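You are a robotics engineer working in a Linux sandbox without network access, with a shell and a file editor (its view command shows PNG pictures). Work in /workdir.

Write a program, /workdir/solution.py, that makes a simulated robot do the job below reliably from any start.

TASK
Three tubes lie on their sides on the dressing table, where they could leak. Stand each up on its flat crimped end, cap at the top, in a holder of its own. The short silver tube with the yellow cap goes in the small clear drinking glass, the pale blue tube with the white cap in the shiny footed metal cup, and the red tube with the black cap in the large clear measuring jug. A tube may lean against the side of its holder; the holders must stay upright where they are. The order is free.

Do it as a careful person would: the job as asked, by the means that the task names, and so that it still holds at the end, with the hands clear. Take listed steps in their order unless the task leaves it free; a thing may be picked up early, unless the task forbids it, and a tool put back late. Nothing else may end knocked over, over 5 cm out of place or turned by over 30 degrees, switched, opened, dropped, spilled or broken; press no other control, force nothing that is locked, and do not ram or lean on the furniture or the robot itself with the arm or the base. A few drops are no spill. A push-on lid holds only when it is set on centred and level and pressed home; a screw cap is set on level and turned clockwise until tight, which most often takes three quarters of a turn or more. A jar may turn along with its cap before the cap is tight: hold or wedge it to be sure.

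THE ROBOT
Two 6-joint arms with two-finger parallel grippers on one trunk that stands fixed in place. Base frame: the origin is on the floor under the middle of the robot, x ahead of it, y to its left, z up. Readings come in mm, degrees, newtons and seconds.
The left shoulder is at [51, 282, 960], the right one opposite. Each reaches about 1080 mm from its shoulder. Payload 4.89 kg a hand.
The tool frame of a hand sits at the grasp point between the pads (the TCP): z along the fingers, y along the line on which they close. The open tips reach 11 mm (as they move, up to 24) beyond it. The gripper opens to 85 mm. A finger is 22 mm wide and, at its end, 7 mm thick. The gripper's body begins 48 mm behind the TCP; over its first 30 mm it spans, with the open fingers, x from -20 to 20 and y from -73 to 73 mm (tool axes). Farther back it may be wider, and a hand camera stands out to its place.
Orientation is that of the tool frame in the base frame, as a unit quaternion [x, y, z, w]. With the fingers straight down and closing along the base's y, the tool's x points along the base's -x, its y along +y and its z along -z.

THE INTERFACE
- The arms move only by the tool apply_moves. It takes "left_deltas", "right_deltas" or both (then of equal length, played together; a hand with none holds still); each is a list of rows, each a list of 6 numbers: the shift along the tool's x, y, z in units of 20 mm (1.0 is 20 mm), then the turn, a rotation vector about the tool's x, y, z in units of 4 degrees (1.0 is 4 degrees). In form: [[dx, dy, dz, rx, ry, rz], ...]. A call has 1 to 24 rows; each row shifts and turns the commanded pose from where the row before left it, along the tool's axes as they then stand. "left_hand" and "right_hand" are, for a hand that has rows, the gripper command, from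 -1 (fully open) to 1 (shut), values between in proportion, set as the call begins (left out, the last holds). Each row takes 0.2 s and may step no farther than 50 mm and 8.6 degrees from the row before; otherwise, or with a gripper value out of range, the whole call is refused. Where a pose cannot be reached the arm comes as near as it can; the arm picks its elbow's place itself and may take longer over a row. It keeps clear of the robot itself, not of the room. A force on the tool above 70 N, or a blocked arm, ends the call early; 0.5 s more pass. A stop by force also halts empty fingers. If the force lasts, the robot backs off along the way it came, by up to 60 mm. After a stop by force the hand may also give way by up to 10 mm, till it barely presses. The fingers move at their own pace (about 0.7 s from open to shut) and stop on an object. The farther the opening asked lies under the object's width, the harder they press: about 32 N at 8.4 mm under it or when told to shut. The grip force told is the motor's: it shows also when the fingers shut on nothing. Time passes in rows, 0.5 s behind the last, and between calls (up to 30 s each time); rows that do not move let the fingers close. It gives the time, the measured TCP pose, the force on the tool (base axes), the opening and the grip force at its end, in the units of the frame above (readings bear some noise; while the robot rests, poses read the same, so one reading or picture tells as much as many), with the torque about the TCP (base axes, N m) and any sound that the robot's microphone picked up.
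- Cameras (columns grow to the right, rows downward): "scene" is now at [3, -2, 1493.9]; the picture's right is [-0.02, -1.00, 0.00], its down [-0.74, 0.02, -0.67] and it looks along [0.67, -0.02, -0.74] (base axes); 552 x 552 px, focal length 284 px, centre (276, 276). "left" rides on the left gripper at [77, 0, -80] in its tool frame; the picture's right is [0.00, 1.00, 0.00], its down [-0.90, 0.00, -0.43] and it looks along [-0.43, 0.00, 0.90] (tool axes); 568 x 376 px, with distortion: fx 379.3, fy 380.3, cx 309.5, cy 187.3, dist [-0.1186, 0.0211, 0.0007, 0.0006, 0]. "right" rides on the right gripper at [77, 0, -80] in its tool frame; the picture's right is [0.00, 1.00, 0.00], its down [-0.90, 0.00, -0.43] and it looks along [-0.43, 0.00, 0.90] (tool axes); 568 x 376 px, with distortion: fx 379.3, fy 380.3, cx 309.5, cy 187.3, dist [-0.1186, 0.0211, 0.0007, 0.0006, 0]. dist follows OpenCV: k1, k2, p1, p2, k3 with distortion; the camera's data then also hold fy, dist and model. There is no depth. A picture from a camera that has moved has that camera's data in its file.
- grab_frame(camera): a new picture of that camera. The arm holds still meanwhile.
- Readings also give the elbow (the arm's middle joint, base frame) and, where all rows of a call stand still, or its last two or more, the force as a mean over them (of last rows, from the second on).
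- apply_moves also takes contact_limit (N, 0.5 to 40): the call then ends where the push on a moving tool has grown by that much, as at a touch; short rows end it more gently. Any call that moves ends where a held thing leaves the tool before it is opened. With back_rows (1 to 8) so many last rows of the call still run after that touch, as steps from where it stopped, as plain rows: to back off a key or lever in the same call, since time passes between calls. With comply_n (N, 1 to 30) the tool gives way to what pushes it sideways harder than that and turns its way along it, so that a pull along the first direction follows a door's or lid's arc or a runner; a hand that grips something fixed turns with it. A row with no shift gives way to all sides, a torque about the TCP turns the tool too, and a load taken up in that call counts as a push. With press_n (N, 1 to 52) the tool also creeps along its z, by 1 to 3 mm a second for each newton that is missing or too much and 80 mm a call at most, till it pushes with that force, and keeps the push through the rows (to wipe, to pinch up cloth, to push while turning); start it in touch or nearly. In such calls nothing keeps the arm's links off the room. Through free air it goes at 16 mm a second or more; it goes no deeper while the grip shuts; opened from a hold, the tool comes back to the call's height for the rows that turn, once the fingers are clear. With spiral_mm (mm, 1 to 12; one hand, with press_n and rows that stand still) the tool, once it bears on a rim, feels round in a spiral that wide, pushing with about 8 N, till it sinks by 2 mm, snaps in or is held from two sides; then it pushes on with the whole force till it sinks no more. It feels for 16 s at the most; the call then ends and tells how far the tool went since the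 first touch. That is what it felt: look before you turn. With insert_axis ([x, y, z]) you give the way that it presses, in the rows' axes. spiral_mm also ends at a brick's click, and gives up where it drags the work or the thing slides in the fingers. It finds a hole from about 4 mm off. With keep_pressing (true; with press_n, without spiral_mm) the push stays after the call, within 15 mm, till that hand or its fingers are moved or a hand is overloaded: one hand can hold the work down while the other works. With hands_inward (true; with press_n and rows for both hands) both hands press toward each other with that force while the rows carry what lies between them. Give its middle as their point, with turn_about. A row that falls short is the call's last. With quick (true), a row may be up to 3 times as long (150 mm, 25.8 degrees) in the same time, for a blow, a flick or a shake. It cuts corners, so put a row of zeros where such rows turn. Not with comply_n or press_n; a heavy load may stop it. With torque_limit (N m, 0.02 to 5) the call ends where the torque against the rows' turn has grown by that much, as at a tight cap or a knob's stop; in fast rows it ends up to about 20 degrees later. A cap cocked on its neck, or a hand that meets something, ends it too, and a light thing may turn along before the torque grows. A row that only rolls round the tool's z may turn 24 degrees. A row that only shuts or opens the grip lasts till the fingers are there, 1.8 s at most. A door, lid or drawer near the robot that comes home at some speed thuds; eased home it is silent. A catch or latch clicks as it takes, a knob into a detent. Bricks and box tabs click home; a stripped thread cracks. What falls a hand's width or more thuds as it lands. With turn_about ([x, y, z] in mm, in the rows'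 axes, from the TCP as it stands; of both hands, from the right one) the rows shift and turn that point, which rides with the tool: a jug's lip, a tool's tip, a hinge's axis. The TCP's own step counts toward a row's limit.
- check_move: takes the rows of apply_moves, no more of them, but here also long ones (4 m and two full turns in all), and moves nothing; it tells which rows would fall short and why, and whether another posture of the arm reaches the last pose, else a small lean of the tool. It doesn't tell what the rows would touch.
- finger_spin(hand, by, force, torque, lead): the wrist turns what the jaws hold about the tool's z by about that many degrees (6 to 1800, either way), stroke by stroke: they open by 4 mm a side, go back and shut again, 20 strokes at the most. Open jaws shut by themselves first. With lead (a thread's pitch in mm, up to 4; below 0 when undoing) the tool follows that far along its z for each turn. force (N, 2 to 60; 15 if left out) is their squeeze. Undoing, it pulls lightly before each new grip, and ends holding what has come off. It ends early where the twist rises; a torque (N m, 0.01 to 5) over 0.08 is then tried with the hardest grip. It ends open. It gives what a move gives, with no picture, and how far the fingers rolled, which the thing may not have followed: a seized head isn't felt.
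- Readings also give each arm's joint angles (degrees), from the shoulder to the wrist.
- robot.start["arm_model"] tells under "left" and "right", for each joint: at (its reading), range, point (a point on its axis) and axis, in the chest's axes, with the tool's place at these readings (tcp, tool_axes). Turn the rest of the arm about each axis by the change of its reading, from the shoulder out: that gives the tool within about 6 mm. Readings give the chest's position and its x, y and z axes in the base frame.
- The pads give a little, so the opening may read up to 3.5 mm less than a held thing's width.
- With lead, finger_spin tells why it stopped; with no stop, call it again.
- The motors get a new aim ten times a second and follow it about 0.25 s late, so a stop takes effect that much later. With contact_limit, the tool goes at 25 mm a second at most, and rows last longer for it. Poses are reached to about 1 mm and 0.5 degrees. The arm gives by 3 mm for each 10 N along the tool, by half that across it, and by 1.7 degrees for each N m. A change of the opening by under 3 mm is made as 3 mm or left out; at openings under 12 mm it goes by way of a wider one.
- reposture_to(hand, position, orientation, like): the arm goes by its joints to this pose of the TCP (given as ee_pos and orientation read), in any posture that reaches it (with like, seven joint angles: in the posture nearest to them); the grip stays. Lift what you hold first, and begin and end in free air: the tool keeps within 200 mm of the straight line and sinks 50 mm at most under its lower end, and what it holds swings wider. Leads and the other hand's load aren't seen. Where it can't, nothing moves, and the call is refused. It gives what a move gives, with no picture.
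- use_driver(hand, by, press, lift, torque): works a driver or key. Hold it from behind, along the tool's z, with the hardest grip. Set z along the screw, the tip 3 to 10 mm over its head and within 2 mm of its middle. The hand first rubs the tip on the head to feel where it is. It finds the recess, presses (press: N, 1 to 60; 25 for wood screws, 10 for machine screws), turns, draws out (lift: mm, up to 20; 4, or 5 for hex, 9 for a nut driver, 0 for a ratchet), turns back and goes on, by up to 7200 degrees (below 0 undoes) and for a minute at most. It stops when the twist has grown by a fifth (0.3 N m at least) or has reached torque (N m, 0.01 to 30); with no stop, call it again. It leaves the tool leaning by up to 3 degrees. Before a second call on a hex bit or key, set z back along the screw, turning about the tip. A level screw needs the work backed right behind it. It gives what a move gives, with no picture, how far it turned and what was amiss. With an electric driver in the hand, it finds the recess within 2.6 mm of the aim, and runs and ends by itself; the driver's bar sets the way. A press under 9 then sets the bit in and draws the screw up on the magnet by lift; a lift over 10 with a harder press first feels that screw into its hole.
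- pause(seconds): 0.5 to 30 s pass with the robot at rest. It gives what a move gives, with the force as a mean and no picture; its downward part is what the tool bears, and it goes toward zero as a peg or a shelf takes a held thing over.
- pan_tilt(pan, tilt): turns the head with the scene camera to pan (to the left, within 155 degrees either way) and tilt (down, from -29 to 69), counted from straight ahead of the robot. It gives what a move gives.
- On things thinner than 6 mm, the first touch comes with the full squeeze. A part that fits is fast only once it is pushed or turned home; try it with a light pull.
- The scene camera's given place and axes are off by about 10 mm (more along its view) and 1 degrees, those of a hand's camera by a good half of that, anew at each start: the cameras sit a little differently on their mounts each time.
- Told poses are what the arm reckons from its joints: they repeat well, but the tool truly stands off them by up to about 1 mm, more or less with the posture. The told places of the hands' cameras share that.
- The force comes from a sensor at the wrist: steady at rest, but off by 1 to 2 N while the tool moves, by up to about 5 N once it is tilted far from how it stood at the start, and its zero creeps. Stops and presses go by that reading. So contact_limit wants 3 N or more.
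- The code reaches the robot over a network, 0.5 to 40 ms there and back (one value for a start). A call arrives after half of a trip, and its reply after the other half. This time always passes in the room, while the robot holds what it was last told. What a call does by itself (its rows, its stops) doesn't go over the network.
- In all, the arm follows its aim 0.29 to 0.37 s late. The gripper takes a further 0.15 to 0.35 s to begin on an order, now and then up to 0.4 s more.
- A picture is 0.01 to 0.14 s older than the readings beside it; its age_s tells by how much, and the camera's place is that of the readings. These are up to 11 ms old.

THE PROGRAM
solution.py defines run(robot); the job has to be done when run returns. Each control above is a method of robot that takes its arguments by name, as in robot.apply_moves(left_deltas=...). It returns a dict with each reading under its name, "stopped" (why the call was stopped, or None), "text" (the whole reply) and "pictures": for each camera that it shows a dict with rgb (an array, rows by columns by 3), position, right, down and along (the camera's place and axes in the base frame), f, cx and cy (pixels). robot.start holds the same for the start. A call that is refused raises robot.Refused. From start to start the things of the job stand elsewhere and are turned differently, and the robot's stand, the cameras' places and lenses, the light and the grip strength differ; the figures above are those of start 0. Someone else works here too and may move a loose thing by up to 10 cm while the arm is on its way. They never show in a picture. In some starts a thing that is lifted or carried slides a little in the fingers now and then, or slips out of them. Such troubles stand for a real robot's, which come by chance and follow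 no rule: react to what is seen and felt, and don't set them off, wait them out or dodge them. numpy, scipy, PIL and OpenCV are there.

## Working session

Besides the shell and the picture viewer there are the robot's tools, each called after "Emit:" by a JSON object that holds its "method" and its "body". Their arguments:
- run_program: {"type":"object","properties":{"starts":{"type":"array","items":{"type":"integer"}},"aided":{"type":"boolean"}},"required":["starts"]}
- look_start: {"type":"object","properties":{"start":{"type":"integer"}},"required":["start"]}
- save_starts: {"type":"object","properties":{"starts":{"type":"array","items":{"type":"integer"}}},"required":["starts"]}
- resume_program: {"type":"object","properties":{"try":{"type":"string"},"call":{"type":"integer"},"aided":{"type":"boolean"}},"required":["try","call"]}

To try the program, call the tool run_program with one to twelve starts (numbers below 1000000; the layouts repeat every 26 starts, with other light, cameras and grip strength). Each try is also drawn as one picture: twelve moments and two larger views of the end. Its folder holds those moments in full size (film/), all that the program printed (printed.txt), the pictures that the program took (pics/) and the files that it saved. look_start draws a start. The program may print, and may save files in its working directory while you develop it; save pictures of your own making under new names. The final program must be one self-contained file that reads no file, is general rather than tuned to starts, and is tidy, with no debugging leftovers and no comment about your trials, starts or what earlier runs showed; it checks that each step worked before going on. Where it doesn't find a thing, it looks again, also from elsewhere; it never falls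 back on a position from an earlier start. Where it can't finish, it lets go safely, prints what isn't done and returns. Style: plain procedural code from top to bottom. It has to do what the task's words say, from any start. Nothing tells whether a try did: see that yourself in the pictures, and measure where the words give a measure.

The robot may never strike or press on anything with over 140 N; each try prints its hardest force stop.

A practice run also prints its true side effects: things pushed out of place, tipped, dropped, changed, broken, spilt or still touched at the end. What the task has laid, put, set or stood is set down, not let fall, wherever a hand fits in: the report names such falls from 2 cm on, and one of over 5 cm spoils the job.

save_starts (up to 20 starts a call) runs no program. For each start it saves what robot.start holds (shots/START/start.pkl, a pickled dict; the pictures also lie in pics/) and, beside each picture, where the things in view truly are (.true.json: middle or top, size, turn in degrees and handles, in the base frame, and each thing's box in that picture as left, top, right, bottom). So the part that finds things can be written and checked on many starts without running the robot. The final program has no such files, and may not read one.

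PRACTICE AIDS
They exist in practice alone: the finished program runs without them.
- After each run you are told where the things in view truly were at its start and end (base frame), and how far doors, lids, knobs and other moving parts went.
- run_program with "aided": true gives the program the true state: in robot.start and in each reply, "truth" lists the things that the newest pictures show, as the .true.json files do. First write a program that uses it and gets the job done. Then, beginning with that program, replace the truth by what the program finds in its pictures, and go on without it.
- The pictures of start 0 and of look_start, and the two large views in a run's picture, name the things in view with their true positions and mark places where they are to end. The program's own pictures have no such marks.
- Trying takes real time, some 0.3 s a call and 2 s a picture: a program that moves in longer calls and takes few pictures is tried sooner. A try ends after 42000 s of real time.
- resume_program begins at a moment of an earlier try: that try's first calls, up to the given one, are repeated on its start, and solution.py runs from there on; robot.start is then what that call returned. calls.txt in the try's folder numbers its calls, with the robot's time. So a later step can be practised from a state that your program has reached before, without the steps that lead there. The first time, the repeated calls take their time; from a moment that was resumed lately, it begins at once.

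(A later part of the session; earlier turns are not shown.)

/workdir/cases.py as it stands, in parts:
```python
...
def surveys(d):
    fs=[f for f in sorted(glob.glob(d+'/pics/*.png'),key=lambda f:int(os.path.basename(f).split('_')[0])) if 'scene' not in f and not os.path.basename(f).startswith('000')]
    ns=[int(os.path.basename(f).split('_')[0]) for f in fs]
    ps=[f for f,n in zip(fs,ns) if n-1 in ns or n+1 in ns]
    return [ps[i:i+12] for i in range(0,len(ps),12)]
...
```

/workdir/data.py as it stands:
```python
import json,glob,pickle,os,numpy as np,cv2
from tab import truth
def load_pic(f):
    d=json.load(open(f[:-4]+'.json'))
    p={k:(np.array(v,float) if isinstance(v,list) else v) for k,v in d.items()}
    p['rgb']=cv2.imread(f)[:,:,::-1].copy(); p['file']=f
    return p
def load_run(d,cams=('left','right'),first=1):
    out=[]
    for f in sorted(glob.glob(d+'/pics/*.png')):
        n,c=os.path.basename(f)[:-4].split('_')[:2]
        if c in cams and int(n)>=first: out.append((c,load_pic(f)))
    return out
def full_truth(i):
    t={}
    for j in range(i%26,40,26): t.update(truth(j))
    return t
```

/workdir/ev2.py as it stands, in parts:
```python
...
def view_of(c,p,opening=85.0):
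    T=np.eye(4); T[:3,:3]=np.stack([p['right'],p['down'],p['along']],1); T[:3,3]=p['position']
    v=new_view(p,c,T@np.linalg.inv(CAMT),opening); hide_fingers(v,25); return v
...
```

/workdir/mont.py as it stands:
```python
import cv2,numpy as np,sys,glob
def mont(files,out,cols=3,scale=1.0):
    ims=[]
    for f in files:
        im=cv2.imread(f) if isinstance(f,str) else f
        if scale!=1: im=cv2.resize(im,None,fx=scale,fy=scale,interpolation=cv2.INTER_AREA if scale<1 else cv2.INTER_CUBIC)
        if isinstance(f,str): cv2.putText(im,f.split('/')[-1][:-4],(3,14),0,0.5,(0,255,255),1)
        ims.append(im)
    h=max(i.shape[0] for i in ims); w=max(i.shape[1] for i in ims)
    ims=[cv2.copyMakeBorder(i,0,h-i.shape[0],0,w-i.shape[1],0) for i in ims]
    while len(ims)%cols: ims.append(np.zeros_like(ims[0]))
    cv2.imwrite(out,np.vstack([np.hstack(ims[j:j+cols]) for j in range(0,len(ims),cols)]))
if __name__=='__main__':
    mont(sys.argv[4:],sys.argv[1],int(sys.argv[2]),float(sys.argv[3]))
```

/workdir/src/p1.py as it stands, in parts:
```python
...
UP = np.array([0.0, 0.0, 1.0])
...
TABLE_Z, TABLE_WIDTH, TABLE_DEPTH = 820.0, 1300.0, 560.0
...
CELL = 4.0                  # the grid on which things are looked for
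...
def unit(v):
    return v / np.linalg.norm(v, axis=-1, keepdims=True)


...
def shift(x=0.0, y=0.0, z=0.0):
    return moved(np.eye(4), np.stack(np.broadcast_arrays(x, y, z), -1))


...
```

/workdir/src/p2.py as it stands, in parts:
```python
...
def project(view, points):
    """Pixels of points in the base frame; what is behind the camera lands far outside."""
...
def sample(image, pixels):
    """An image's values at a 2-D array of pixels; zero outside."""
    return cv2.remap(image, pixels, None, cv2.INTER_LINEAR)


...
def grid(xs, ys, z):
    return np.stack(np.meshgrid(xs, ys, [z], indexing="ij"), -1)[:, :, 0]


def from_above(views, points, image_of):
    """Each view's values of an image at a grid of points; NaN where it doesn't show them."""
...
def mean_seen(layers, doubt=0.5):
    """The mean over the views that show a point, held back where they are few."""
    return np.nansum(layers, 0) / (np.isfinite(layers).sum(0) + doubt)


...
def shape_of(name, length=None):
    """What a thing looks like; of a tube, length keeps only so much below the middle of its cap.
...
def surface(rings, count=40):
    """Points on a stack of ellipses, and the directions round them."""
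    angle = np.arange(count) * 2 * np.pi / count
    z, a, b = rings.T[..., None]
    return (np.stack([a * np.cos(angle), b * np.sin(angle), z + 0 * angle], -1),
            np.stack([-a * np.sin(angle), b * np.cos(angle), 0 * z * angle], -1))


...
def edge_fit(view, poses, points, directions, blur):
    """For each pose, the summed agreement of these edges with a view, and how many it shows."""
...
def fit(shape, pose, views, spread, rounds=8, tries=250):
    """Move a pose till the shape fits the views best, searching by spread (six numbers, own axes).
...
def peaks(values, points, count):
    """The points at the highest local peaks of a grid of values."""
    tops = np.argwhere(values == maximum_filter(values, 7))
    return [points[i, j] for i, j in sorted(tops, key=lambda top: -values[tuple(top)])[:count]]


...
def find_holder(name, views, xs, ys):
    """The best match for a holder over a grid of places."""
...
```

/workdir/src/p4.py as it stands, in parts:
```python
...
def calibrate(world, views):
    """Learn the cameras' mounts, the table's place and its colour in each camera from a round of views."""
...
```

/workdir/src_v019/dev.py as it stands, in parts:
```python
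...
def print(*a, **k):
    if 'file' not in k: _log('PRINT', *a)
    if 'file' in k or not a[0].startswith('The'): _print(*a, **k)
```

```bash
cd /workdir && cat src/p4.py
```

```text
# ---------------------------------------------------------------- moving
# The world is a dict of what is known: the last readings, the table, the poses of the things, the held tube,
# the grips that have failed and the way out of a narrow place. A step that fails raises a RuntimeError.

def tool_pose(world, hand):
    pose = shift(*world["readings"][hand + "_ee_pos"])
    pose[:3, :3] = Rotation.from_quat(world["readings"][hand + "_orientation"]).as_matrix()
    return pose


def require(condition, trouble):
    if not condition:
        raise RuntimeError(trouble)


def release_record(world):
    """Note that the held tube has left the hand, about where the hand is."""
    held, world["held"] = world["held"], None
    world["things"][held["name"]] = tool_pose(world, held["hand"]) @ held["in_hand"]


def play(world, paths, **options):
    """Lead hands through lists of poses, one a row, and let them settle. Returns why they stopped, or None."""
    count, rows = max(map(len, paths.values())) + 1, {}
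    for hand, path in paths.items():
        poses = np.array([tool_pose(world, hand), *path] + [path[-1]] * (count - len(path)))
        rows[hand + "_deltas"] = step_between(poses[:-1], poses[1:]) / (20, 20, 20, 4, 4, 4)
    for first in range(0, count, 24):
        deltas = {key: part[first:first + 24].tolist() for key, part in rows.items()}
        reply = world["robot"].apply_moves(**deltas, **options)
        world["readings"].update(reply)
        held = world["held"]
        if held and reply[held["hand"] + "_grip_force"] < 2:
            release_record(world)
            raise RuntimeError(f"the {held['name']} slipped out of the fingers")
        if reply["stopped"]:
            return reply["stopped"]
    return None


def row_count(steps, stride):
    """How many rows it takes for the longest of these steps."""
    length, angle = (np.linalg.norm(part, axis=-1).max() for part in (steps[..., :3], steps[..., 3:]))
    return max(length / stride, angle / 7.0)


def joint_line(hand, first, last):
    """The tool's poses along a straight line in joint angles, with a rest at the end."""
    poses = arm_at(hand, np.linspace(first, last, 21))[0]
    count = int(20 * row_count(step_between(poses[:-1], poses[1:]), 35.0)) + 1
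    return list(arm_at(hand, np.linspace(first, last, count + 1)[1:])[0]) + [poses[-1]]


def swing(world, goals):
    """Move hands, high over the table, straight in their joints."""
    stopped = play(world, {hand: joint_line(hand, angles_for(hand, tool_pose(world, hand)), angles_for(hand, goal))
                           for hand, goal in goals.items()})
    require(not stopped, f"an arm was held up: {stopped}")


def travel(world, hand, goal):
    """Move a hand to a pose round all that is in the way."""
    corners = route(world, hand, tool_pose(world, hand), goal, MARGIN)
    require(corners is not None, "there is no clear way for the arm")
    legs = [joint_line(hand, a, b) for a, b in zip(corners, corners[1:]) if abs(a - b).max() > 1e-6]
    stopped = play(world, {hand: sum(legs, []) + [goal]})
    require(not stopped and distance(tool_pose(world, hand), goal) < 6, f"the arm was held up: {stopped}")


def glide(world, hand, goal, stride=15.0, **options):
    """Move a hand along a straight line. Returns why it stopped, or None."""
    start = tool_pose(world, hand)
    whole = step_between(start, goal)
    shares = np.linspace(0.0, 1.0, int(row_count(whole, stride)) + 2)[1:]
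    return play(world, {hand: start @ step(shares[:, None] * whole)}, **options)


def set_fingers(world, hand, opening):
    rows = [[0.0] * 6] * 3
    world["readings"].update(world["robot"].apply_moves(**{hand + "_deltas": rows, hand + "_hand": 1 - opening / 42.5}))


def squeeze(world, hand, width, force):
    """Close the fingers step by step. Returns whether they come to press with this force on a thing of this width."""
    for opening in width - 2.0 - 3.2 * np.arange(5):
        set_fingers(world, hand, opening)
        if world["readings"][hand + "_grip_force"] > force:
            return abs(world["readings"][hand + "_width"] - width + 2) < 5
    return False


def retire(world):
    """Bring both hands to rest, first straight out of any narrow place."""
    if world["way_out"]:
        hand, pose = world["way_out"]
        glide(world, hand, pose, 6.0)
    for hand in SIDE:
        if distance(tool_pose(world, hand), rest_pose(hand)) > 6:
            world["way_out"] = hand, moved(tool_pose(world, hand), 50 * UP)
            travel(world, hand, rest_pose(hand))
        world["way_out"] = None
        if not held_by(world, hand) and world["readings"][hand + "_width"] < 80:
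            set_fingers(world, hand, 85.0)


# ---------------------------------------------------------------- looking

def take_picture(world, hand):
    picture = world["robot"].grab_frame(camera=hand)["pictures"][hand]
    view = new_view(picture, hand, tool_pose(world, hand), world["readings"][hand + "_width"])
    hide_hand(world, view, 25)
    return view


def hide_hand(world, view, margin):
    hide_fingers(view, margin)
    held = held_by(world, view["hand"])
    if held:
        hide_thing(view, shape_of(held["name"]), view["tool"] @ held["in_hand"], margin)


def correct(world, view):
    """Put a view's camera where it truly sits."""
    view["pose"] = view["told"] @ world["mounts"][view["hand"]]
    hide_hand(world, view, 6)


def look(world, hand):
    view = take_picture(world, hand)
    correct(world, view)
    add_colours(view, world["white"][hand])
    return view


def look_at(world, hand, point, near):
    """A view of a point from close by, or None where the hand can't get one."""
    poses = viewpoints(world, hand, point, near)
    if len(poses) == 0:
        return None
    travel(world, hand, poses[0])
    return look(world, hand)


def calibrate(world, views):
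    """Learn the cameras' mounts, the table's place and its colour in each camera from a round of views."""
    world["mounts"] = find_mounts(views)
    for view in views:
        correct(world, view)
    world["front"], world["middle"] = find_table(views)
    by_hand = {hand: [view for view in views if view["hand"] == hand] for hand in SIDE}
    world["white"] = {hand: table_colour(own, world["front"], world["middle"]) for hand, own in by_hand.items()}
    for view in views:
        add_colours(view, world["white"][view["hand"]])


def take_stock(world, views):
    """Find the holders, the tubes and the odds and ends in these views. Returns what is missing."""
    xs = world["front"] + np.arange(0.0, TABLE_DEPTH, CELL)
    ys = world["middle"] + np.arange(-TABLE_WIDTH / 2, TABLE_WIDTH / 2, CELL)
    wanted = [name for name in [*HOLDERS, *TUBES] if not (world["held"] and world["held"]["name"] == name)]
    things = world["things"] = {}
    doubted = [pose for pose, _ in world["failed"]]
    for name in wanted:
        matches = [find_holder(name, views, xs, ys) if name in HOLDERS else find_lying(name, views, xs, ys, doubted)]
        if name in TUBES and TUBES[name]["holder"] in things:
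            matches.append(find_standing(name, views, things[TUBES[name]["holder"]]))
        if any(map(believed, matches)):
            things[name] = max(filter(believed, matches), key=merit)["pose"]
    clutter = find_clutter(views, xs, ys, things)
    world["low"] = CELL * distance_transform_edt(~clutter)
    world["tall"] = CELL * distance_transform_edt(~(clutter & (xs > world["front"] + TALL_FROM)[:, None]))
    return [name for name in wanted if name not in things]


def survey(world):
    """Look the whole table over with both hands; if something is missing, look again from closer by."""
    views = []
    for x, y, z, heading, tilt in SURVEY:
        swing(world, {hand: hand_pose(x, side * y, z, side * heading, tilt) for hand, side in SIDE.items()})
        views += [take_picture(world, hand) for hand in SIDE]
    swing(world, {hand: rest_pose(hand) for hand in SIDE})
    calibrate(world, views)
    if take_stock(world, views):
        for hand, side in SIDE.items():
            for ahead, aside in ((120, 480), (330, 480), (330, 160), (120, 160)):
                point = (world["front"] + ahead, world["middle"] + side * aside, TABLE_Z + 60)
                views.append(look_at(world, hand, point, tool_pose(world, hand)))
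            travel(world, hand, rest_pose(hand))
        take_stock(world, [view for view in views if view])


def confirm(world, name, view):
    """Make sure that a holder or a lying tube is still in its place, and note that place more closely.

    A view that is burnt out there tells nothing, and leaves it to the checks that follow.
    """
    shape, pose = shape_of(name), world["things"][name]
    match = fit(shape, pose, [view], (2.5, 2.5, 0, 0, 0, 0) if name in HOLDERS else (0, 2.5, 2.5, 1.5, 0, 0))
    if match["edges"] > 0.48 and distance(match["pose"], pose) < 9:
        world["things"][name] = match["pose"]
    else:
        require(is_burnt_out(view, shape, pose), f"the {name} is no longer where it was")


def is_inside(world, holder):
    """Whether the camera sees the holder's rim round the held tube."""
    pose = world["things"][holder]
    match = fit(shape_of(holder), pose, [look(world, world["held"]["hand"])], (2.5, 2.5, 2, 1, 1, 0))
    return match["edges"] > HOLDERS[holder]["edges"] and distance(match["pose"], pose) < 14


def seen_in_hand(world):
    """The held tube's pose in the tool frame as the camera sees it, for it may have slid or swung; or None."""
    held = world["held"]
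    view = look(world, held["hand"])
    hide_fingers(view, 6)
    shape, pads = shape_of(held["name"]), view["tool"] @ shift(z=15.0)
    in_pads = np.linalg.inv(pads) @ view["tool"] @ held["in_hand"]
    same = fit(shape, pads @ in_pads, [view], (0.7, 0.7, 1, 0.7, 0.4, 0))
    swung, along, across = combinations((-4, 0, 4), np.arange(-16, 17, 4), (-6, -3, 0, 3, 6))
    groups = [pads @ turn("y", angle + swung) @ in_pads @ shift(x=across, z=along)
              for angle in np.arange(-72.0, 73.0, 12.0)]
    shifted = best_fit(shape, groups, [view], (2, 0.7, 2, 0.7, 2, 0))
    match = shifted if shifted["edges"] > same["edges"] + 0.12 else same
    return np.linalg.inv(view["tool"]) @ match["pose"] if match["edges"] > 0.45 else None


def check_hold(world):
    in_hand = seen_in_hand(world)
    require(in_hand is not None, f"the {world['held']['name']} can't be made out in the fingers")
    world["held"]["in_hand"] = in_hand


# ---------------------------------------------------------------- the job

def is_standing(world, name):
    return name in world["things"] and world["things"][name][2, 2] > 0.8


def pick(world, plan):
    """Take a lying tube with the planned grip and lift it."""
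    hand, name, grip = plan["hand"], plan["name"], plan["grip"]
    tool, width = grasp_at(name, world["things"][name], *grip), width_at(name, grip[0])
    world["failed"].append((world["things"][name], tool))
    set_fingers(world, hand, width + SPREAD)
    travel(world, hand, tool @ shift(z=-READY))
    world["way_out"] = hand, tool @ shift(z=-READY)
    for back in (45.0, 0.0):
        confirm(world, name, look(world, hand))
        tool = grasp_at(name, world["things"][name], *grip)
        glide(world, hand, tool @ shift(z=-back), 4.0, contact_limit=5.0)
        require(distance(tool_pose(world, hand), tool) < back + 4, f"the fingers met something short of the {name}")
    if not squeeze(world, hand, width, FIRM if grip[0] == ON_CAP else GENTLE):
        set_fingers(world, hand, width + SPREAD)
        raise RuntimeError(f"the fingers didn't close on the {name} as they should")
    world["failed"].pop()
    origin = world["things"].pop(name)
    world["held"] = dict(hand=hand, name=name, in_hand=in_hand_after(name, origin, *grip),
                         origin=origin, spot=plan["spot"], tries=0)
    world["way_out"] = hand, moved(tool, LIFT * UP)
    glide(world, hand, moved(tool, LIFT * UP), 8.0)
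    world["way_out"] = None


def lower_near(world, tool):
    """Bring the held tube down to just above the tool pose at which it should touch. Returns whether it got there."""
    hand = world["held"]["hand"]
    world["way_out"] = hand, tool_pose(world, hand)
    return not glide(world, hand, moved(tool, NEAR * UP), 3.0, contact_limit=4.0)


def touch_down(world, tool):
    """Lower the held tube slowly till it touches. Returns how far above or below this tool pose it stops."""
    hand = world["held"]["hand"]
    glide(world, hand, moved(tool, -NEAR * UP), 1.0, contact_limit=3.0)
    return abs(tool_pose(world, hand)[2, 3] - tool[2, 3])


def let_go(world):
    hand = world["held"]["hand"]
    release_record(world)
    set_fingers(world, hand, world["readings"][hand + "_width"] + RELEASE + 2)
    world["way_out"] = hand, tool_pose(world, hand) @ shift(z=-60.0)


def stand(world):
    """Stand the held tube in its holder."""
    held = world["held"]
    hand, name, holder = held["hand"], held["name"], TUBES[held["name"]]["holder"]
    require(holder in world["things"], f"the {holder} isn't to be seen")
    check_hold(world)
    targets, costs = stand_costs(world, hand, name, held["in_hand"])
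    turning = angles_for(hand, targets @ np.linalg.inv(held["in_hand"])) - angles_for(hand, tool_pose(world, hand))
    choice = (costs + 0.02 * np.linalg.norm(turning, axis=1)).argmin()
    require(np.isfinite(costs[choice]), f"the hand can't get at the {holder}")
    rise = hover_height(holder) * UP

    above = moved(targets[choice] @ np.linalg.inv(held["in_hand"]), rise)
    view = look_at(world, hand, world["things"][holder][:3, 3] + 60 * UP, above)
    if view:
        confirm(world, holder, view)
    travel(world, hand, above)
    check_hold(world)
    targets, costs = stand_costs(world, hand, name, held["in_hand"])
    require(np.isfinite(costs[choice]), f"the {name} has shifted in the fingers")
    tool = targets[choice] @ np.linalg.inv(held["in_hand"])
    glide(world, hand, moved(tool, rise))

    require(lower_near(world, tool), f"the {name} met something on its way into the {holder}")
    inside = is_inside(world, holder)
    require(touch_down(world, tool) < 10, f"the {name} didn't come to rest on the floor of the {holder}")
    require(inside or is_inside(world, holder), f"the {holder} isn't round the {name}")
    let_go(world)


def lay(world):
    """Lay the held tube on its planned spot, failing that on a free one, and in the end back where it came from."""
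    held = world["held"]
    hand, name, last_try = held["hand"], held["name"], held["tries"] > TRIES + 2
    in_hand = seen_in_hand(world)
    if in_hand is not None and dot(in_hand[:3, 2], held["in_hand"][:3, 2]) < np.cos(np.radians(12.0)):
        held["in_hand"] = in_hand
    spot = held["origin"]
    if not last_try:
        planned = held["spot"] is not None and held["tries"] == 1
        spots = held["spot"][None] if planned else free_spots(world, hand, name)
        costs = lay_costs(world, hand, name, held["in_hand"], tool_pose(world, hand) @ held["in_hand"], spots)
        require(np.isfinite(costs).any(), f"there is no room to lay the {name} down")
        spot = spots[costs.argmin()]
    tool = spot @ np.linalg.inv(held["in_hand"])
    travel(world, hand, moved(tool, LIFT * UP))
    lower_near(world, tool)
    require(touch_down(world, tool) < NEAR - 3 or last_try, f"the {name} didn't come to rest on the table")
    let_go(world)


def put_down(world):
    """Stand the held tube; lay it down if that was the plan or standing it has failed again and again."""
    held = world["held"]
    held["tries"] += 1
    if held["spot"] is None and held["tries"] <= TRIES:
        stand(world)
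    else:
        lay(world)


def still_lying(world):
    return [name for name, tube in TUBES.items()
            if name in world["things"] and tube["holder"] in world["things"] and not is_standing(world, name)]


def run(robot):
    world = dict(robot=robot, readings=dict(robot.start), things={}, held=None, way_out=None, failed=[])
    idle = 0
    for number in range(ROUNDS + TRIES + 4):
        try:
            if "low" in world:
                retire(world)
            survey(world)
            if not world["held"]:
                if all(is_standing(world, name) for name in TUBES) or number >= ROUNDS or idle >= TRIES:
                    break
                plan = best_plan(world, still_lying(world))
                idle = 0 if plan else idle + 1
                require(plan, "none of the tubes that are left can be found and reached")
                pick(world, plan)
            put_down(world)
        except (RuntimeError, ValueError, robot.Refused) as trouble:
            print(f"Looking again: {trouble}.")
    for name, tube in TUBES.items():
        if is_standing(world, name):
            print(f"The {name} stands in the {tube['holder']}.")
        else:
            print(f"Not done: the {name} isn't seen standing in the {tube['holder']}.")
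```

```bash
cd /workdir && cat src/dev.py src/bright.py; cat cases.py; echo ------; cat e1.py; echo -----; cat e4.py; echo ----; cat e2.py e2.sh; ls runs | tail -40; ls runs/023_start975895
```

```text
# ---- development layer (not part of the final program)
import time as _time, pickle as _pickle
_W = {}
_N = [0]
def _log(*a):
    with open('log.txt', 'a') as f:
        print('%6.1f' % _W.get('w', {}).get('readings', {}).get('clock', 0), *a, file=f)
def _r(x, n=1): return np.round(np.asarray(x, float), n).tolist()
def _ps(p): return '%s h%.0f t%.0f' % (_r(p[:3, 3]), heading_of(p[:3, 2]) if p[2, 2] < .9999 else heading_of(p[:3, 0]), np.degrees(np.arccos(np.clip(p[2, 2], -1, 1))))
def _draw(v, shape, p, tag):
    im = np.ascontiguousarray((v['rgb'][:, :, ::-1] * (0.7 + 0.3 * v['seen'])[..., None]).astype(np.uint8))
    pts, _ = outline(shape, (np.linalg.inv(p) @ v['pose'])[:3, 3])
    for u in project(v, carried(p, pts)): cv2.circle(im, (int(round(u[0])), int(round(u[1]))), 1, (0, 255, 0), -1)
    cv2.putText(im, tag, (3, 30), 0, 0.5, (0, 0, 255), 1)
    _N[0] += 1; cv2.imwrite('o%02d.jpg' % _N[0], im)
_last = []
def _wrap(name):
    def deco(f):
        old = globals()[name]; globals()[name] = lambda *a, **k: f(old, *a, **k)
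    return deco
@_wrap('fit')
def _(old, shape, pose, views, *a, **k):
    m = old(shape, pose, views, *a, **k); _last.append((shape, pose, views, m)); del _last[:-9]; return m
@_wrap('confirm')
def _(old, world, name, view, *a):
    p0 = world['things'][name]; del _last[:]
    try: return old(world, name, view, *a)
    finally:
        if _last:
            s, p, v, m = max(_last, key=lambda x: merit(x[3]))
            t = '%s e%.2f c%.2f d%s' % (name, m['edges'], m['colours'], _r(step_between(p0, m['pose']), 0))
            _draw(view, s, m['pose'], t); _log('confirm o%02d' % _N[0], t)
@_wrap('is_inside')
def _(old, world, name):
    p0 = world['things'][name]; del _last[:]
    try: return old(world, name)
    finally:
        if _last:
            s, p, v, m = _last[0]
            t = '%s e%.2f c%.2f d%s' % (name, m['edges'], m['colours'], _r(step_between(p0, m['pose']), 0))
            _draw(v[0], s, m['pose'], t); _log('confirm o%02d' % _N[0], t)
@_wrap('seen_in_hand')
def _(old, world, *a):
    h = world['held']; p0 = h['in_hand']; del _last[:]
    r = old(world, *a)
    s, p, v, m0 = _last[0]; m = max((x[3] for x in _last[1:]), key=merit)
    t = '%s same %.2f wide %.2f d%s' % (h['name'], m0['edges'], m['edges'], None if r is None else _r(step_between(p0, r), 0))
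    _draw(v[0], s, v[0]['tool'] @ (p0 if r is None else r), t); _log('hold o%02d' % _N[0], t, 'w', world['readings'][h['hand'] + '_width'])
    return r
for _n in ('find_holder', 'find_lying', 'find_standing'):
    @_wrap(_n)
    def _(old, name, *a, _n=_n):
        m = old(name, *a); _W.setdefault('found', []).append('%s:%s %.2f/%.2f' % (name[:3], _n[5], m['edges'], m['colours'])); return m
@_wrap('take_stock')
def _(old, world, views):
    _W['w'] = world; r = old(world, views)
    _log('stock', world['front'], world['middle'], ' '.join(_W.pop('found')), 'MISSING' if r else '', r or '')
    _log('   ', ' | '.join(n[:3] + ' ' + _ps(p) for n, p in world['things'].items()))
    _W['k'] = _W.get('k', 0) + 1
    if _W['k'] == 1: _pickle.dump({k: v for k, v in world.items() if k not in ('robot', 'readings')}, open('world.pkl', 'wb'))
    return r
@_wrap('best_plan')
def _(old, world, names):
    p = old(world, names)
    _log('PLAN', p and (p['name'], p['hand'], _r(p['grip'], 0), round(p['cost']), None if p['spot'] is None else _ps(p['spot']))); return p
@_wrap('play')
def _(old, world, paths, **k):
    _W['w'] = world
    try: s = old(world, paths, **k)
    except RuntimeError:
        R = world['readings']; _log('DROP', R['stopped'], [(R[h + '_ee_pos'], R[h + '_width'], R[h + '_grip_force']) for h in paths], R['text'][-200:].replace('\n', ' ') if 'thud' in R['text'] else ''); raise
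    if s and 'as was asked' not in s: _log('STOP', s[:120], [_r(world['readings'][h + '_force']) for h in paths])
    return s
@_wrap('squeeze')
def _(old, world, hand, width, force):
    r = old(world, hand, width, force)
    _log('squeeze', hand, _r(width), world['readings'][hand + '_width'], world['readings'][hand + '_grip_force'], r)
    return r
@_wrap('touch_down')
def _(old, world, tool):
    h = world['held']['hand']; r = old(world, tool); _log('lower %.1f' % (tool_pose(world, h)[2, 3] - tool[2, 3])); return r
ROUNDS = 18
_print = print
def print(*a, **k):
    if 'file' not in k: _log('PRINT', *a)
    if 'file' in k or not a[0].startswith('The'): _print(*a, **k)


# ---- practice only: overexpose the hand cameras
_G = {}
@_wrap('new_view')
def _(old, picture, hand, tool, opening):
    if hand not in _G:
        level = np.percentile(picture['rgb'][190:260, 130:440].mean(-1), 60)
        _G[hand] = 1.0 if level > 240 else (295 if hand == 'left' else 270) / level
        _log('GAIN', hand, round(level), round(_G[hand], 2))
    return old(dict(picture, rgb=np.clip(picture['rgb'] * _G[hand], 0, 255).astype(np.uint8)), hand, tool, opening)
from ev2 import *
import re
def cases(d):
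    """(log line, kind, name, view, things at the last stock) for each close look of a dev run"""
    w=pickle.load(open(d+'/world.pkl','rb'))
    fs=[f for f in sorted(glob.glob(d+'/pics/*.png'),key=lambda f:int(os.path.basename(f).split('_')[0])) if 'scene' not in f and not os.path.basename(f).startswith('000')]
    ns=[int(os.path.basename(f).split('_')[0]) for f in fs]
    single=[f for f,n in zip(fs,ns) if n-1 not in ns and n+1 not in ns]
    out=[];things={};k=0;prev=''
    for l in open(d+'/log.txt'):
        if re.match(r' *[0-9.]+     ',l):
            for m in re.finditer(r'(\w+) \[([^\]]*)\] h(-?\d+) t(\d+)',l): things[m[1]]=(np.array(eval(m[2])),float(m[3]),float(m[4]))
        m=re.search(r'(confirm|hold) o\d+ (silver tube|blue tube|red tube|glass|metal cup|jug)',l)
        if m and k<len(single):
            p=load_pic(single[k]);k+=1;c='left' if 'left' in p['file'] else 'right'
            v=view_of(c,p,30.0); v['pose']=v['told']@w['mounts'][c]; add_colours(v,w['white'][c]); hide_fingers(v,6); v['file']=p['file']
            out.append(dict(line=l.strip(),kind='floor' if 'lower' in prev and m[1]=='confirm' else m[1],name=m[2],view=v,things=dict(things)))
        prev=l
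    return out
def surveys(d):
    fs=[f for f in sorted(glob.glob(d+'/pics/*.png'),key=lambda f:int(os.path.basename(f).split('_')[0])) if 'scene' not in f and not os.path.basename(f).startswith('000')]
    ns=[int(os.path.basename(f).split('_')[0]) for f in fs]
    ps=[f for f,n in zip(fs,ns) if n-1 in ns or n+1 in ns]
    return [ps[i:i+12] for i in range(0,len(ps),12)]
def survey_world(fs):
    w=dict(things={},held=None,failed=[],readings={'left_width':85.0,'right_width':85.0})
    V=[view_of('left' if 'left' in f else 'right',load_pic(f)) for f in fs]
    calibrate(w,V); return w,V
------
from cases import *
d=sys.argv[1]; S=surveys(d); print(len(S))
log=[]
for n in ('find_lying','find_standing'):
    def mk(n,old):
        def f(name,*a):
            m=old(name,*a)
            if name=='blue tube': log.append('%s e%.2f c%.2f %s h%.0f'%(n[5],m['edges'],m['colours'],m['pose'][:3,3].round(),heading_of(m['pose'][:3,2])))
            return m
        return f
    globals()[n]=mk(n,globals()[n])
import ev2
ev2.find_lying,ev2.find_standing=find_lying,find_standing
for k in map(int,sys.argv[2:]):
    w,V=survey_world(S[k]); del log[:]; miss=take_stock(w,V)
    print(k,os.path.basename(S[k][0]),{h:w['white'][h] for h in SIDE},miss,log,flush=True)
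-----
from e2 import *
from mont import mont
ims=[]; levels=eval(sys.argv[1]); n=sys.argv[3] if len(sys.argv)>3 else 'blue tube'
for i in eval(sys.argv[2]):
    ref=world_of(sorted(glob.glob('runs/01[234]_start%d'%i))[-1]); w,V=world_at(surveys(RUNS[i])[0],levels); take_stock(w,V)
    sh=shape_of(n); t=fit(sh,ref['things'][n],V,(1.5,1.5,2,1,1,2)); f=M[n]
    print(i,'true %.2f/%.2f found %.2f/%.2f'%(t['edges'],t['colours'],f['edges'],f['colours']),_ if 0 else '',np.round(step_between(t['pose'],f['pose'])))
    k=0
    for v in V:
        c=project(v,axis_points(n,t['pose'],3)[1:2])[0] if n in TUBES else project(v,t['pose'][None,:3,3]+50*UP)[0]
        if 30<c[0]<538 and 30<c[1]<346 and v['seen'][int(c[1]),int(c[0])]>0 and k<6:
            k+=1; ims.append(cv2.resize(cv2.getRectSubPix(np.ascontiguousarray(v['rgb'][:,:,::-1]),(130,130),tuple(map(float,c))),None,fx=1.5,fy=1.5))
    ims+= [np.zeros_like(ims[0])]*(6-k)
mont(ims,'v/m.png',6)
----
# first surveys with the table level pushed to a given value; compares with the truth
from cases import *
import ev2
RUNS={int(r.split('start')[1])%26:r for r in sorted(glob.glob('runs/019_*')+glob.glob('runs/02[01]_*'))}
def boosted(f,gain):
    p=load_pic(f); p['rgb']=np.clip(p['rgb']*gain,0,255).astype(np.uint8); return p
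def gains(S,levels):
    g={}
    for c,f,L in zip(SIDE,(S[6],S[7]),levels):
        m=np.median(cv2.imread(f)[90:250,100:470].mean(-1)); g[c]=1.0 if not L or m>250 else L/m
    return g
def world_at(S,levels):
    g=gains(S,levels); w=dict(things={},held=None,failed=[],readings={'left_width':85.0,'right_width':85.0})
    V=[view_of(c,boosted(f,g[c])) for f in S for c in ['left' if 'left' in f else 'right']]
    calibrate(w,V); return w,V
M={}
for n in ('find_holder','find_lying'):
    def mk(old):
        def f(name,*a): M[name]=old(name,*a); return M[name]
        return f
    setattr(ev2,n,mk(getattr(ev2,n)))
if __name__=='__main__':
    levels=eval(sys.argv[1])
    for i in eval(sys.argv[2]):
        ref=world_of(sorted(glob.glob('runs/01[234]_start%d'%i))[-1])
        w,V=world_at(surveys(RUNS[i])[0],levels); miss=take_stock(w,V); o=[]
        for n,m in M.items():
            e=distance(m['pose'],ref['things'][n])
            if n in miss or e>7 or m['edges']<0.42: o.append('%s%s %.2f/%.2f d%.0f'%('MISS ' if n in miss else 'WRONG ' if e>12 else '',n[:3],m['edges'],m['colours'],e))
        if abs(w['front']-ref['front'])>6 or abs(w['middle']-ref['middle'])>10: o.append('TABLE %.0f %.0f'%(w['front']-ref['front'],w['middle']-ref['middle']))
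        if o: print(i,' | '.join(o),flush=True)
#!/bin/bash
export OMP_NUM_THREADS=1 OPENBLAS_NUM_THREADS=1
(python3 e2.py "$1" "range(0,26,2)" > v/a.txt 2>&1 & python3 e2.py "$1" "range(1,26,2)" > v/b.txt 2>&1; wait); echo "== $1"; cat v/a.txt v/b.txt | sort -n
017_start126
017_start129
018_start135
018_start138
018_start139
018_start143
018_start149
018_start154
019_start203317
019_start229516
019_start248396
019_start379296
019_start496073
019_start678501
019_start716793
019_start81959
019_start87096
019_start923897
019_start951130
019_start985955
020_start178199
020_start310550
020_start322715
020_start528232
020_start957242
020_start975405
020_start975895
021_start104160
021_start109584
021_start168612
021_start353532
021_start637147
021_start935897
021_start964248
023_start212
023_start217
023_start220
023_start222
023_start226
023_start975895
calls.txt
film
film.png
log.txt
o01.jpg
o02.jpg
o03.jpg
o04.jpg
o05.jpg
o06.jpg
o07.jpg
o08.jpg
o09.jpg
o10.jpg
o11.jpg
o12.jpg
o13.jpg
o14.jpg
o15.jpg
o16.jpg
o17.jpg
o18.jpg
o19.jpg
o20.jpg
o21.jpg
o22.jpg
o23.jpg
o24.jpg
pics
printed.txt
solution.py
world.pkl
```

```bash
cd /workdir && cut -c1-260 runs/023_start975895/log.txt; cat ev2.py
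```

```text
   2.5 GAIN left 255 1.0
   2.5 GAIN right 231 1.17
  22.4 stock 600.0 -20.0 gla:h 0.87/0.85 met:h 0.97/0.74 jug:h 0.81/0.90 sil:l 0.68/0.95 sil:s 0.33/0.56 blu:l 0.52/0.60 blu:s 0.27/0.00 red:l 0.97/0.92 red:s 0.38/0.00  
  22.4     gla [667.0, -91.2, 820.0] h0 t0 | met [752.4, 439.6, 820.0] h0 t0 | jug [702.9, -550.9, 820.0] h136 t0 | sil [716.5, 5.3, 836.3] h164 t84 | blu [818.0, 86.9, 835.0] h-4 t86 | red [619.2, -443.8, 834.2] h-102 t86
  22.4 PLAN ('silver tube', 'right', [3.0, -8.0, -48.0, -10.0], 55, None)
  52.0 confirm o01 silver tube e0.79 c0.88 d[-0.0, -2.0, 3.0, 0.0, 0.0, -0.0]
  56.2 confirm o02 silver tube e0.75 c0.88 d[0.0, 0.0, -0.0, -0.0, -0.0, 0.0]
  64.2 squeeze right 32.0 32.3 42.4 True
  67.1 hold o03 silver tube same 0.69 wide 0.48 d[-0.0, -3.0, 0.0, -4.0, 1.0, -0.0] w 32.3
  72.7 confirm o04 glass e0.76 c0.79 d[1.0, 2.0, 0.0, 0.0, 0.0, 0.0]
  75.8 hold o05 silver tube same 0.89 wide 0.95 d[1.0, 1.0, -1.0, -1.0, -0.0, -0.0] w 32.3
  85.1 confirm o06 glass e0.96 c0.23 d[-1.0, -0.0, 4.0, 1.0, 0.0, 0.0]
  91.9 lower 2.1
 124.5 stock 598.0 -22.0 gla:h 0.87/0.64 met:h 0.97/0.76 jug:h 0.78/0.90 sil:l 0.29/0.69 sil:s 0.68/0.79 blu:l 0.52/0.60 blu:s 0.29/0.00 red:l 0.97/0.92 red:s 0.39/0.00  
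 124.5     gla [666.1, -91.3, 820.0] h0 t0 | met [750.7, 438.9, 820.0] h0 t0 | jug [702.7, -551.1, 820.0] h136 t0 | sil [658.8, -69.3, 935.5] h111 t11 | blu [818.1, 79.9, 835.0] h-9 t84 | red [619.2, -444.7, 834.0] h-102 t86
 124.5 PLAN ('blue tube', 'left', [3.0, 0.0, -6.0, 0.0], 57, '[778.0, 138.0, 835.7] h60 t84')
 150.4 confirm o07 blue tube e0.70 c0.71 d[0.0, 4.0, -5.0, -1.0, 0.0, -0.0]
 154.8 confirm o08 blue tube e0.79 c0.87 d[0.0, -0.0, -1.0, 0.0, -0.0, -0.0]
 163.0 squeeze left 30.0 30.0 42.4 True
 165.9 hold o09 blue tube same 0.69 wide 0.70 d[1.0, -1.0, -0.0, 0.0, -0.0, -0.0] w 30.0
 180.8 lower 0.3
 214.6 stock 600.0 -20.0 gla:h 0.87/0.71 met:h 0.97/0.74 jug:h 0.80/0.89 sil:l 0.66/0.00 sil:s 0.70/0.82 blu:l 0.52/0.65 blu:s 0.25/0.00 red:l 0.98/0.91 red:s 0.35/0.00  
 214.6     gla [666.4, -90.7, 820.0] h0 t0 | met [752.0, 438.4, 820.0] h0 t0 | jug [700.9, -550.4, 820.0] h136 t0 | sil [658.6, -68.9, 936.5] h113 t12 | blu [780.7, 139.7, 839.7] h62 t82 | red [618.4, -443.8, 834.0] h-102 t86
 214.6 PLAN ('blue tube', 'left', [3.0, 0.0, -42.0, 0.0], 0, None)
 233.6 confirm o10 blue tube e0.17 c0.00 d[0.0, -2.0, -0.0, 2.0, -0.0, 0.0]
 238.0 confirm o11 blue tube e0.21 c0.00 d[0.0, -2.0, 1.0, 1.0, -0.0, 0.0]
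 246.3 squeeze left 30.0 29.6 43.0 True
 249.2 hold o12 blue tube same 0.47 wide 0.38 d[2.0, -1.0, -0.0, 0.0, 1.0, -0.0] w 29.6
 254.0 confirm o13 metal cup e0.93 c0.36 d[-0.0, 1.0, 0.0, 0.0, 0.0, 0.0]
 257.3 hold o14 blue tube same 0.86 wide 0.83 d[0.0, 0.0, 1.0, 0.0, 2.0, 0.0] w 29.6
 266.6 confirm o15 metal cup e0.73 c0.50 d[0.0, -1.0, 1.0, 1.0, -1.0, 0.0]
 273.6 lower 0.2
 306.3 stock 598.0 -20.0 gla:h 0.87/0.60 met:h 0.88/0.67 jug:h 0.80/0.90 sil:l 0.63/0.00 sil:s 0.67/0.75 blu:l 0.31/0.47 blu:s 0.61/0.82 red:l 0.97/0.92 red:s 0.35/0.00  
 306.3     gla [665.7, -91.3, 820.0] h0 t0 | met [752.3, 441.0, 820.0] h0 t0 | jug [700.8, -551.6, 820.0] h136 t0 | sil [658.1, -69.4, 938.0] h113 t12 | blu [754.8, 461.4, 963.6] h86 t10 | red [617.8, -444.5, 834.0] h-102 t86
 306.3 PLAN ('red tube', 'right', [3.0, 8.0, 30.0, 0.0], 89, '[778.0, -20.0, 834.7] h-60 t86')
 327.1 confirm o16 red tube e0.97 c0.82 d[0.0, -1.0, -2.0, -0.0, 0.0, 0.0]
 331.3 confirm o17 red tube e0.99 c0.73 d[0.0, -0.0, -1.0, 0.0, -0.0, 0.0]
 339.0 squeeze right 28.0 29.2 42.1 True
 341.9 hold o18 red tube same 0.72 wide 0.69 d[0.0, -0.0, 1.0, 5.0, 1.0, 0.0] w 29.2
 360.5 lower -0.8
 396.6 stock 598.0 -22.0 gla:h 0.85/0.62 met:h 0.91/0.65 jug:h 0.78/0.89 sil:l 0.29/0.69 sil:s 0.68/0.82 blu:l 0.32/0.49 blu:s 0.65/0.83 red:l 0.94/0.89 red:s 0.36/0.00  
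 396.6     gla [665.9, -91.2, 820.0] h0 t0 | met [751.8, 439.5, 820.0] h0 t0 | jug [703.4, -552.1, 820.0] h138 t0 | sil [658.8, -68.8, 936.0] h110 t12 | blu [754.5, 461.6, 960.7] h91 t12 | red [781.0, -22.0, 834.8] h-65 t85
 396.6 PLAN ('red tube', 'right', [3.0, 0.0, -42.0, 0.0], 4, None)
 416.0 confirm o19 red tube e0.93 c0.83 d[0.0, 1.0, 2.0, -0.0, 0.0, -0.0]
 420.2 confirm o20 red tube e0.89 c0.82 d[0.0, 0.0, -0.0, -0.0, 0.0, 0.0]
 428.1 squeeze right 28.0 27.9 42.7 True
 431.0 hold o21 red tube same 0.96 wide 1.00 d[1.0, -0.0, -0.0, 1.0, 0.0, -0.0] w 27.9
 438.6 confirm o22 jug e0.65 c0.85 d[3.0, 1.0, 0.0, 0.0, 0.0, 0.0]
 441.9 hold o23 red tube same 0.93 wide 0.97 d[0.0, -0.0, -0.0, -0.0, -0.0, -0.0] w 27.9
 455.5 confirm o24 jug e0.69 c0.50 d[1.0, -1.0, 2.0, -1.0, 1.0, 0.0]
 462.3 lower 2.6
 495.1 stock 598.0 -22.0 gla:h 0.87/0.61 met:h 0.89/0.67 jug:h 0.32/0.88 sil:l 0.65/0.00 sil:s 0.64/0.79 blu:l 0.30/0.43 blu:s 0.63/0.83 red:l 0.46/0.24 MISSING ['jug', 'red tube']
 495.1     gla [664.5, -91.5, 820.0] h0 t0 | met [750.9, 439.0, 820.0] h0 t0 | sil [656.6, -69.8, 934.2] h113 t12 | blu [754.4, 462.0, 959.2] h85 t14
 534.9 stock 598.0 -22.0 gla:h 0.85/0.59 met:h 0.90/0.66 jug:h 0.37/0.58 sil:l 0.26/0.66 sil:s 0.68/0.85 blu:l 0.30/0.37 blu:s 0.60/0.83 red:l 0.41/0.28 red:s 0.35/0.00 MISSING ['red tube']
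 534.9     gla [665.0, -91.5, 820.0] h0 t0 | met [750.8, 439.0, 820.0] h0 t0 | jug [758.1, 446.4, 820.0] h144 t0 | sil [657.8, -69.4, 933.2] h111 t12 | blu [754.7, 462.1, 958.5] h82 t14
 534.9 PLAN None
 534.9 PRINT Looking again: none of the tubes that are left can be found and reached.
 572.0 stock 598.0 -22.0 gla:h 0.87/0.63 met:h 0.90/0.65 jug:h 0.43/0.75 sil:l 0.62/0.00 sil:s 0.66/0.78 blu:l 0.30/0.44 blu:s 0.64/0.83 red:l 0.46/0.25 red:s 0.64/0.00 MISSING ['red tube']
 572.0     gla [665.7, -90.8, 820.0] h0 t0 | met [750.8, 439.5, 820.0] h0 t0 | jug [1116.7, 234.3, 820.0] h0 t0 | sil [658.2, -68.9, 937.2] h111 t12 | blu [753.8, 461.7, 961.2] h84 t13
 613.0 stock 598.0 -22.0 gla:h 0.86/0.69 met:h 0.90/0.64 jug:h 0.24/0.95 sil:l 0.26/0.66 sil:s 0.69/0.85 blu:l 0.34/0.38 blu:s 0.63/0.83 red:l 0.40/0.28 MISSING ['jug', 'red tube']
 613.0     gla [665.6, -90.9, 820.0] h0 t0 | met [750.7, 439.0, 820.0] h0 t0 | sil [658.3, -69.2, 936.8] h110 t12 | blu [753.6, 461.3, 961.3] h86 t13
 613.0 PLAN None
 613.0 PRINT Looking again: none of the tubes that are left can be found and reached.
 648.8 stock 598.0 -20.0 gla:h 0.86/0.65 met:h 0.91/0.66 jug:h 0.49/0.75 sil:l 0.27/0.69 sil:s 0.68/0.79 blu:l 0.31/0.47 blu:s 0.66/0.84 red:l 0.44/0.25 red:s 0.58/0.00 MISSING ['red tube']
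 648.8     gla [666.1, -90.5, 820.0] h0 t0 | met [752.4, 440.2, 820.0] h0 t0 | jug [1117.2, 236.7, 820.0] h-6 t0 | sil [658.9, -68.6, 936.4] h112 t11 | blu [755.6, 461.1, 961.8] h80 t12
 690.0 stock 598.0 -20.0 gla:h 0.85/0.67 met:h 0.91/0.64 jug:h 0.36/0.61 sil:l 0.23/0.54 sil:s 0.72/0.84 blu:l 0.27/0.48 blu:s 0.65/0.85 red:l 0.40/0.28 red:s 0.36/0.00 MISSING ['red tube']
 690.0     gla [666.2, -90.4, 820.0] h0 t0 | met [752.4, 440.3, 820.0] h0 t0 | jug [759.9, 448.4, 820.0] h146 t0 | sil [659.3, -68.4, 936.4] h108 t12 | blu [755.5, 461.1, 961.8] h80 t11
 690.0 PLAN None
 690.0 PRINT Looking again: none of the tubes that are left can be found and reached.
 728.0 stock 598.0 -20.0 gla:h 0.86/0.64 met:h 0.89/0.66 jug:h 0.37/0.75 sil:l 0.67/0.00 sil:s 0.72/0.83 blu:l 0.30/0.54 blu:s 0.55/0.88 red:l 0.44/0.24 red:s 0.56/0.00 MISSING ['red tube']
 728.0     gla [665.8, -91.4, 820.0] h0 t0 | met [750.7, 437.9, 820.0] h0 t0 | jug [1041.5, -589.3, 820.0] h-88 t0 | sil [658.8, -69.6, 936.7] h111 t11 | blu [753.3, 460.4, 955.5] h89 t15
 769.6 stock 598.0 -20.0 gla:h 0.84/0.64 met:h 0.89/0.66 jug:h 0.36/0.55 sil:l 0.26/0.64 sil:s 0.72/0.86 blu:l 0.28/0.45 blu:s 0.54/0.88 red:l 0.40/0.28 red:s 0.35/0.00 MISSING ['red tube']
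 769.6     gla [665.8, -91.5, 820.0] h0 t0 | met [750.8, 437.9, 820.0] h0 t0 | jug [758.9, 445.7, 820.0] h146 t0 | sil [658.7, -69.6, 936.8] h110 t12 | blu [753.2, 460.4, 955.4] h89 t15
 769.6 PRINT The silver tube stands in the glass.
 769.6 PRINT The blue tube stands in the metal cup.
 769.6 PRINT Not done: the red tube isn't seen standing in the jug.
import sys,time,pickle,os
from data import *
exec(''.join(open(f'src/p{k}.py').read() for k in (1,2,3,4)))
CAMT=shift(77,0,-80)@turn('y',-25.42)@turn('z',90)
TN={'silver tube':'foot cream','blue tube':'hand cream','red tube':'hair gloss','glass':'rinse cup','metal cup':'tumbler','jug':'jug'}
def view_of(c,p,opening=85.0):
    T=np.eye(4); T[:3,:3]=np.stack([p['right'],p['down'],p['along']],1); T[:3,3]=p['position']
    v=new_view(p,c,T@np.linalg.inv(CAMT),opening); hide_fingers(v,25); return v
def world_of(d):
    if os.path.exists(d+'/world.pkl'):
        w=pickle.load(open(d+'/world.pkl','rb')); w['readings']={'left_width':85.0,'right_width':85.0}; w['failed']=[]; return w
    f='v/world_'+os.path.basename(d)+'.pkl'
    if os.path.exists(f):
        w=pickle.load(open(f,'rb')); w['tall']=CELL*distance_transform_edt(~((w['low']==0)&(np.arange(0,TABLE_DEPTH,CELL)>TALL_FROM)[:,None])); return w
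    w=dict(things={},held=None,failed=[],readings={'left_width':85.0,'right_width':85.0})
    V=[view_of(c,p) for c,p in load_run(d)[:12]]
    calibrate(w,V); take_stock(w,V); pickle.dump(w,open(f,'wb')); return w
_route=route
def rt(w,h,a,b): return _route(w,h,a,b,MARGIN)
def dry(w,verbose=True):
    out=[]; todo=list(TUBES); ok=True
    for k in range(8):
        if not todo: break
        t0=time.time(); p=best_plan(w,todo)
        if p is None: out.append('NOPLAN '+str(todo)); ok=False; break
        h,n,g=p['hand'],p['name'],p['grip']; pose=w['things'][n]; tool=grasp_at(n,pose,*g)
        w['readings'][h+'_width']=width_at(n,g[0])+SPREAD
        s='%s %s %s c%.0f'%(n[0],h[0],np.array(g).astype(int),p['cost'])
        if rt(w,h,rest_pose(h),tool@shift(z=-READY)) is None: s+=' NOROUTE1'; ok=False
        ih=in_hand_after(n,pose,*g); w['held']=dict(hand=h,name=n,in_hand=ih); del w['things'][n]; w['readings'][h+'_width']=30.0
        a=moved(tool,LIFT*UP)
        if p['spot'] is None:
            T,c=stand_costs(w,h,n,ih); tg=T[c.argmin()]; hd=TUBES[n]['holder']; b=moved(tg@np.linalg.inv(ih),hover_height(hd)*UP); todo.remove(n)
            vp=viewpoints(w,h,w['things'][hd][:3,3]+60*UP,b)
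            if len(vp)==0: s+=' NOVIEW'
            else:
                if rt(w,h,a,vp[0]) is None: s+=' NOROUTE2v'; ok=False
                a=vp[0]
        else: tg=p['spot']; b=moved(tg@np.linalg.inv(ih),LIFT*UP); s+=' RELAY->%s %.0f'%(tg[:2,3].round(),heading_of(tg[:3,2]))
        if rt(w,h,a,b) is None: s+=' NOROUTE2'; ok=False
        w['held']=None; w['things'][n]=tg; w['readings'][h+'_width']=44.0
        if rt(w,h,tg@np.linalg.inv(ih)@shift(z=-60.0),rest_pose(h)) is None: s+=' NOROUTE3'; ok=False
        out.append(s+' %.0fs'%(time.time()-t0))
    return ok,out
if __name__=='__main__':
  for d in sys.argv[1:]:
    print(d.split('start')[-1],' | '.join(dry(world_of(d))[1]),flush=True)
```

```bash
cd /workdir && cat > e6.py <<'EOF'
from cases import *
from mont import mont
d=sys.argv[1]; S=surveys(d); print(len(S)); gain=float(sys.argv[3]) if len(sys.argv)>3 else 1.0
ims=[]
for k in eval(sys.argv[2]):
    w=dict(things={},held=None,failed=[],readings={'left_width':85.0,'right_width':85.0})
    V=[]
    for f in S[k]:
        c='left' if 'left' in f else 'right'; p=load_pic(f)
        if c=='right': p['rgb']=np.clip(p['rgb']*gain,0,255).astype(np.uint8)
        V.append(view_of(c,p))
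    calibrate(w,V)
    sh=shape_of('jug'); t=fit(sh,shift(702,-551,820),V,(3,3,0,0,0,0),6,60)
    xs = w["front"] + np.arange(0.0, TABLE_DEPTH, CELL); ys = w["middle"] + np.arange(-TABLE_WIDTH / 2, TABLE_WIDTH / 2, CELL)
    m=find_holder('jug',V,xs,ys)
    places = grid(xs, ys, TABLE_Z)
    points, directions = (part.reshape(-1, 3) for part in surface(sh["parts"][0][[0, -1]], 20))
    total = np.zeros((2,) + places.shape[:2])
    for view in V:
        shown = sample(view["seen"], project(view, places + 50 * UP)) > 0
        for row in np.flatnonzero(shown.any(1)):
            total[:, row, shown[row]] += edge_fit(view, shift(*places[row, shown[row]].T), points, unit(directions), 1)
    colour, inside = sh["patches"][0]
    tint = mean_seen(from_above(V, places + inside.mean(0), lambda view: view["colours"][colour]))
    val=total[0] / (total[1] + 30)
    P=peaks(val + 0.2 * tint, places, 400)
    rank=[i for i,p in enumerate(P) if np.linalg.norm(p[:2]-t['pose'][:2,3])<10]
    i,j=int(round((t['pose'][0,3]-xs[0])/CELL)),int(round((t['pose'][1,3]-ys[0])/CELL))
    print(k,w['white'],'true %.2f/%.2f'%(t['edges'],t['colours']),t['pose'][:2,3].round(),'found %.2f/%.2f'%(m['edges'],m['colours']),m['pose'][:2,3].round(),'rank',rank,'val %.2f tint %.2f n %.0f'%(val[i,j],tint[i,j],total[1][i,j]),'max val %.2f'%val.max(),flush=True)
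    n=0
    for v in V:
        c=project(v,t['pose'][None,:3,3]+70*UP)[0]
        if -30<c[0]<598 and -30<c[1]<406 and n<4:
            n+=1; im=np.ascontiguousarray(v['rgb'][:,:,::-1]); ims.append(cv2.resize(im,None,fx=0.7,fy=0.7))
    ims+=[np.zeros_like(ims[0])]*(4-n)
mont(ims,'v/m.png',4)
EOF
python3 e6.py runs/023_start975895 "[4,5]" 1.17; python3 e6.py runs/023_start975895 "[4,5]" 1.0
```

```text
9
4 {'left': array([254.10939, 260.41873, 257.9484 ], dtype=float32), 'right': array([289.29327, 267.6724 , 246.79686], dtype=float32)} true 0.77/0.77 [ 703. -552.] found 0.77/0.77 [ 703. -552.] rank [1] val 0.50 tint 0.57 n 138 max val 0.54
5 {'left': array([254.14111, 260.3179 , 257.64594], dtype=float32), 'right': array([296.7727 , 274.1248 , 252.83643], dtype=float32)} true 0.77/0.31 [ 701. -551.] found 0.39/0.62 [758. 448.] rank [25] val 0.37 tint 0.00 n 141 max val 0.50
9
4 {'left': array([254.09767, 260.43356, 257.9928 ], dtype=float32), 'right': array([247.11407, 228.85823, 211.5    ], dtype=float32)} true 0.77/0.77 [ 703. -551.] found 0.77/0.77 [ 704. -552.] rank [1] val 0.46 tint 0.57 n 139 max val 0.53
5 {'left': array([254.15137, 260.3463 , 257.71082], dtype=float32), 'right': array([253.64262, 234.66324, 216.83545], dtype=float32)} true 0.78/0.30 [ 702. -550.] found 0.39/0.75 [1117.  233.] rank [21] val 0.38 tint 0.00 n 140 max val 0.53
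```

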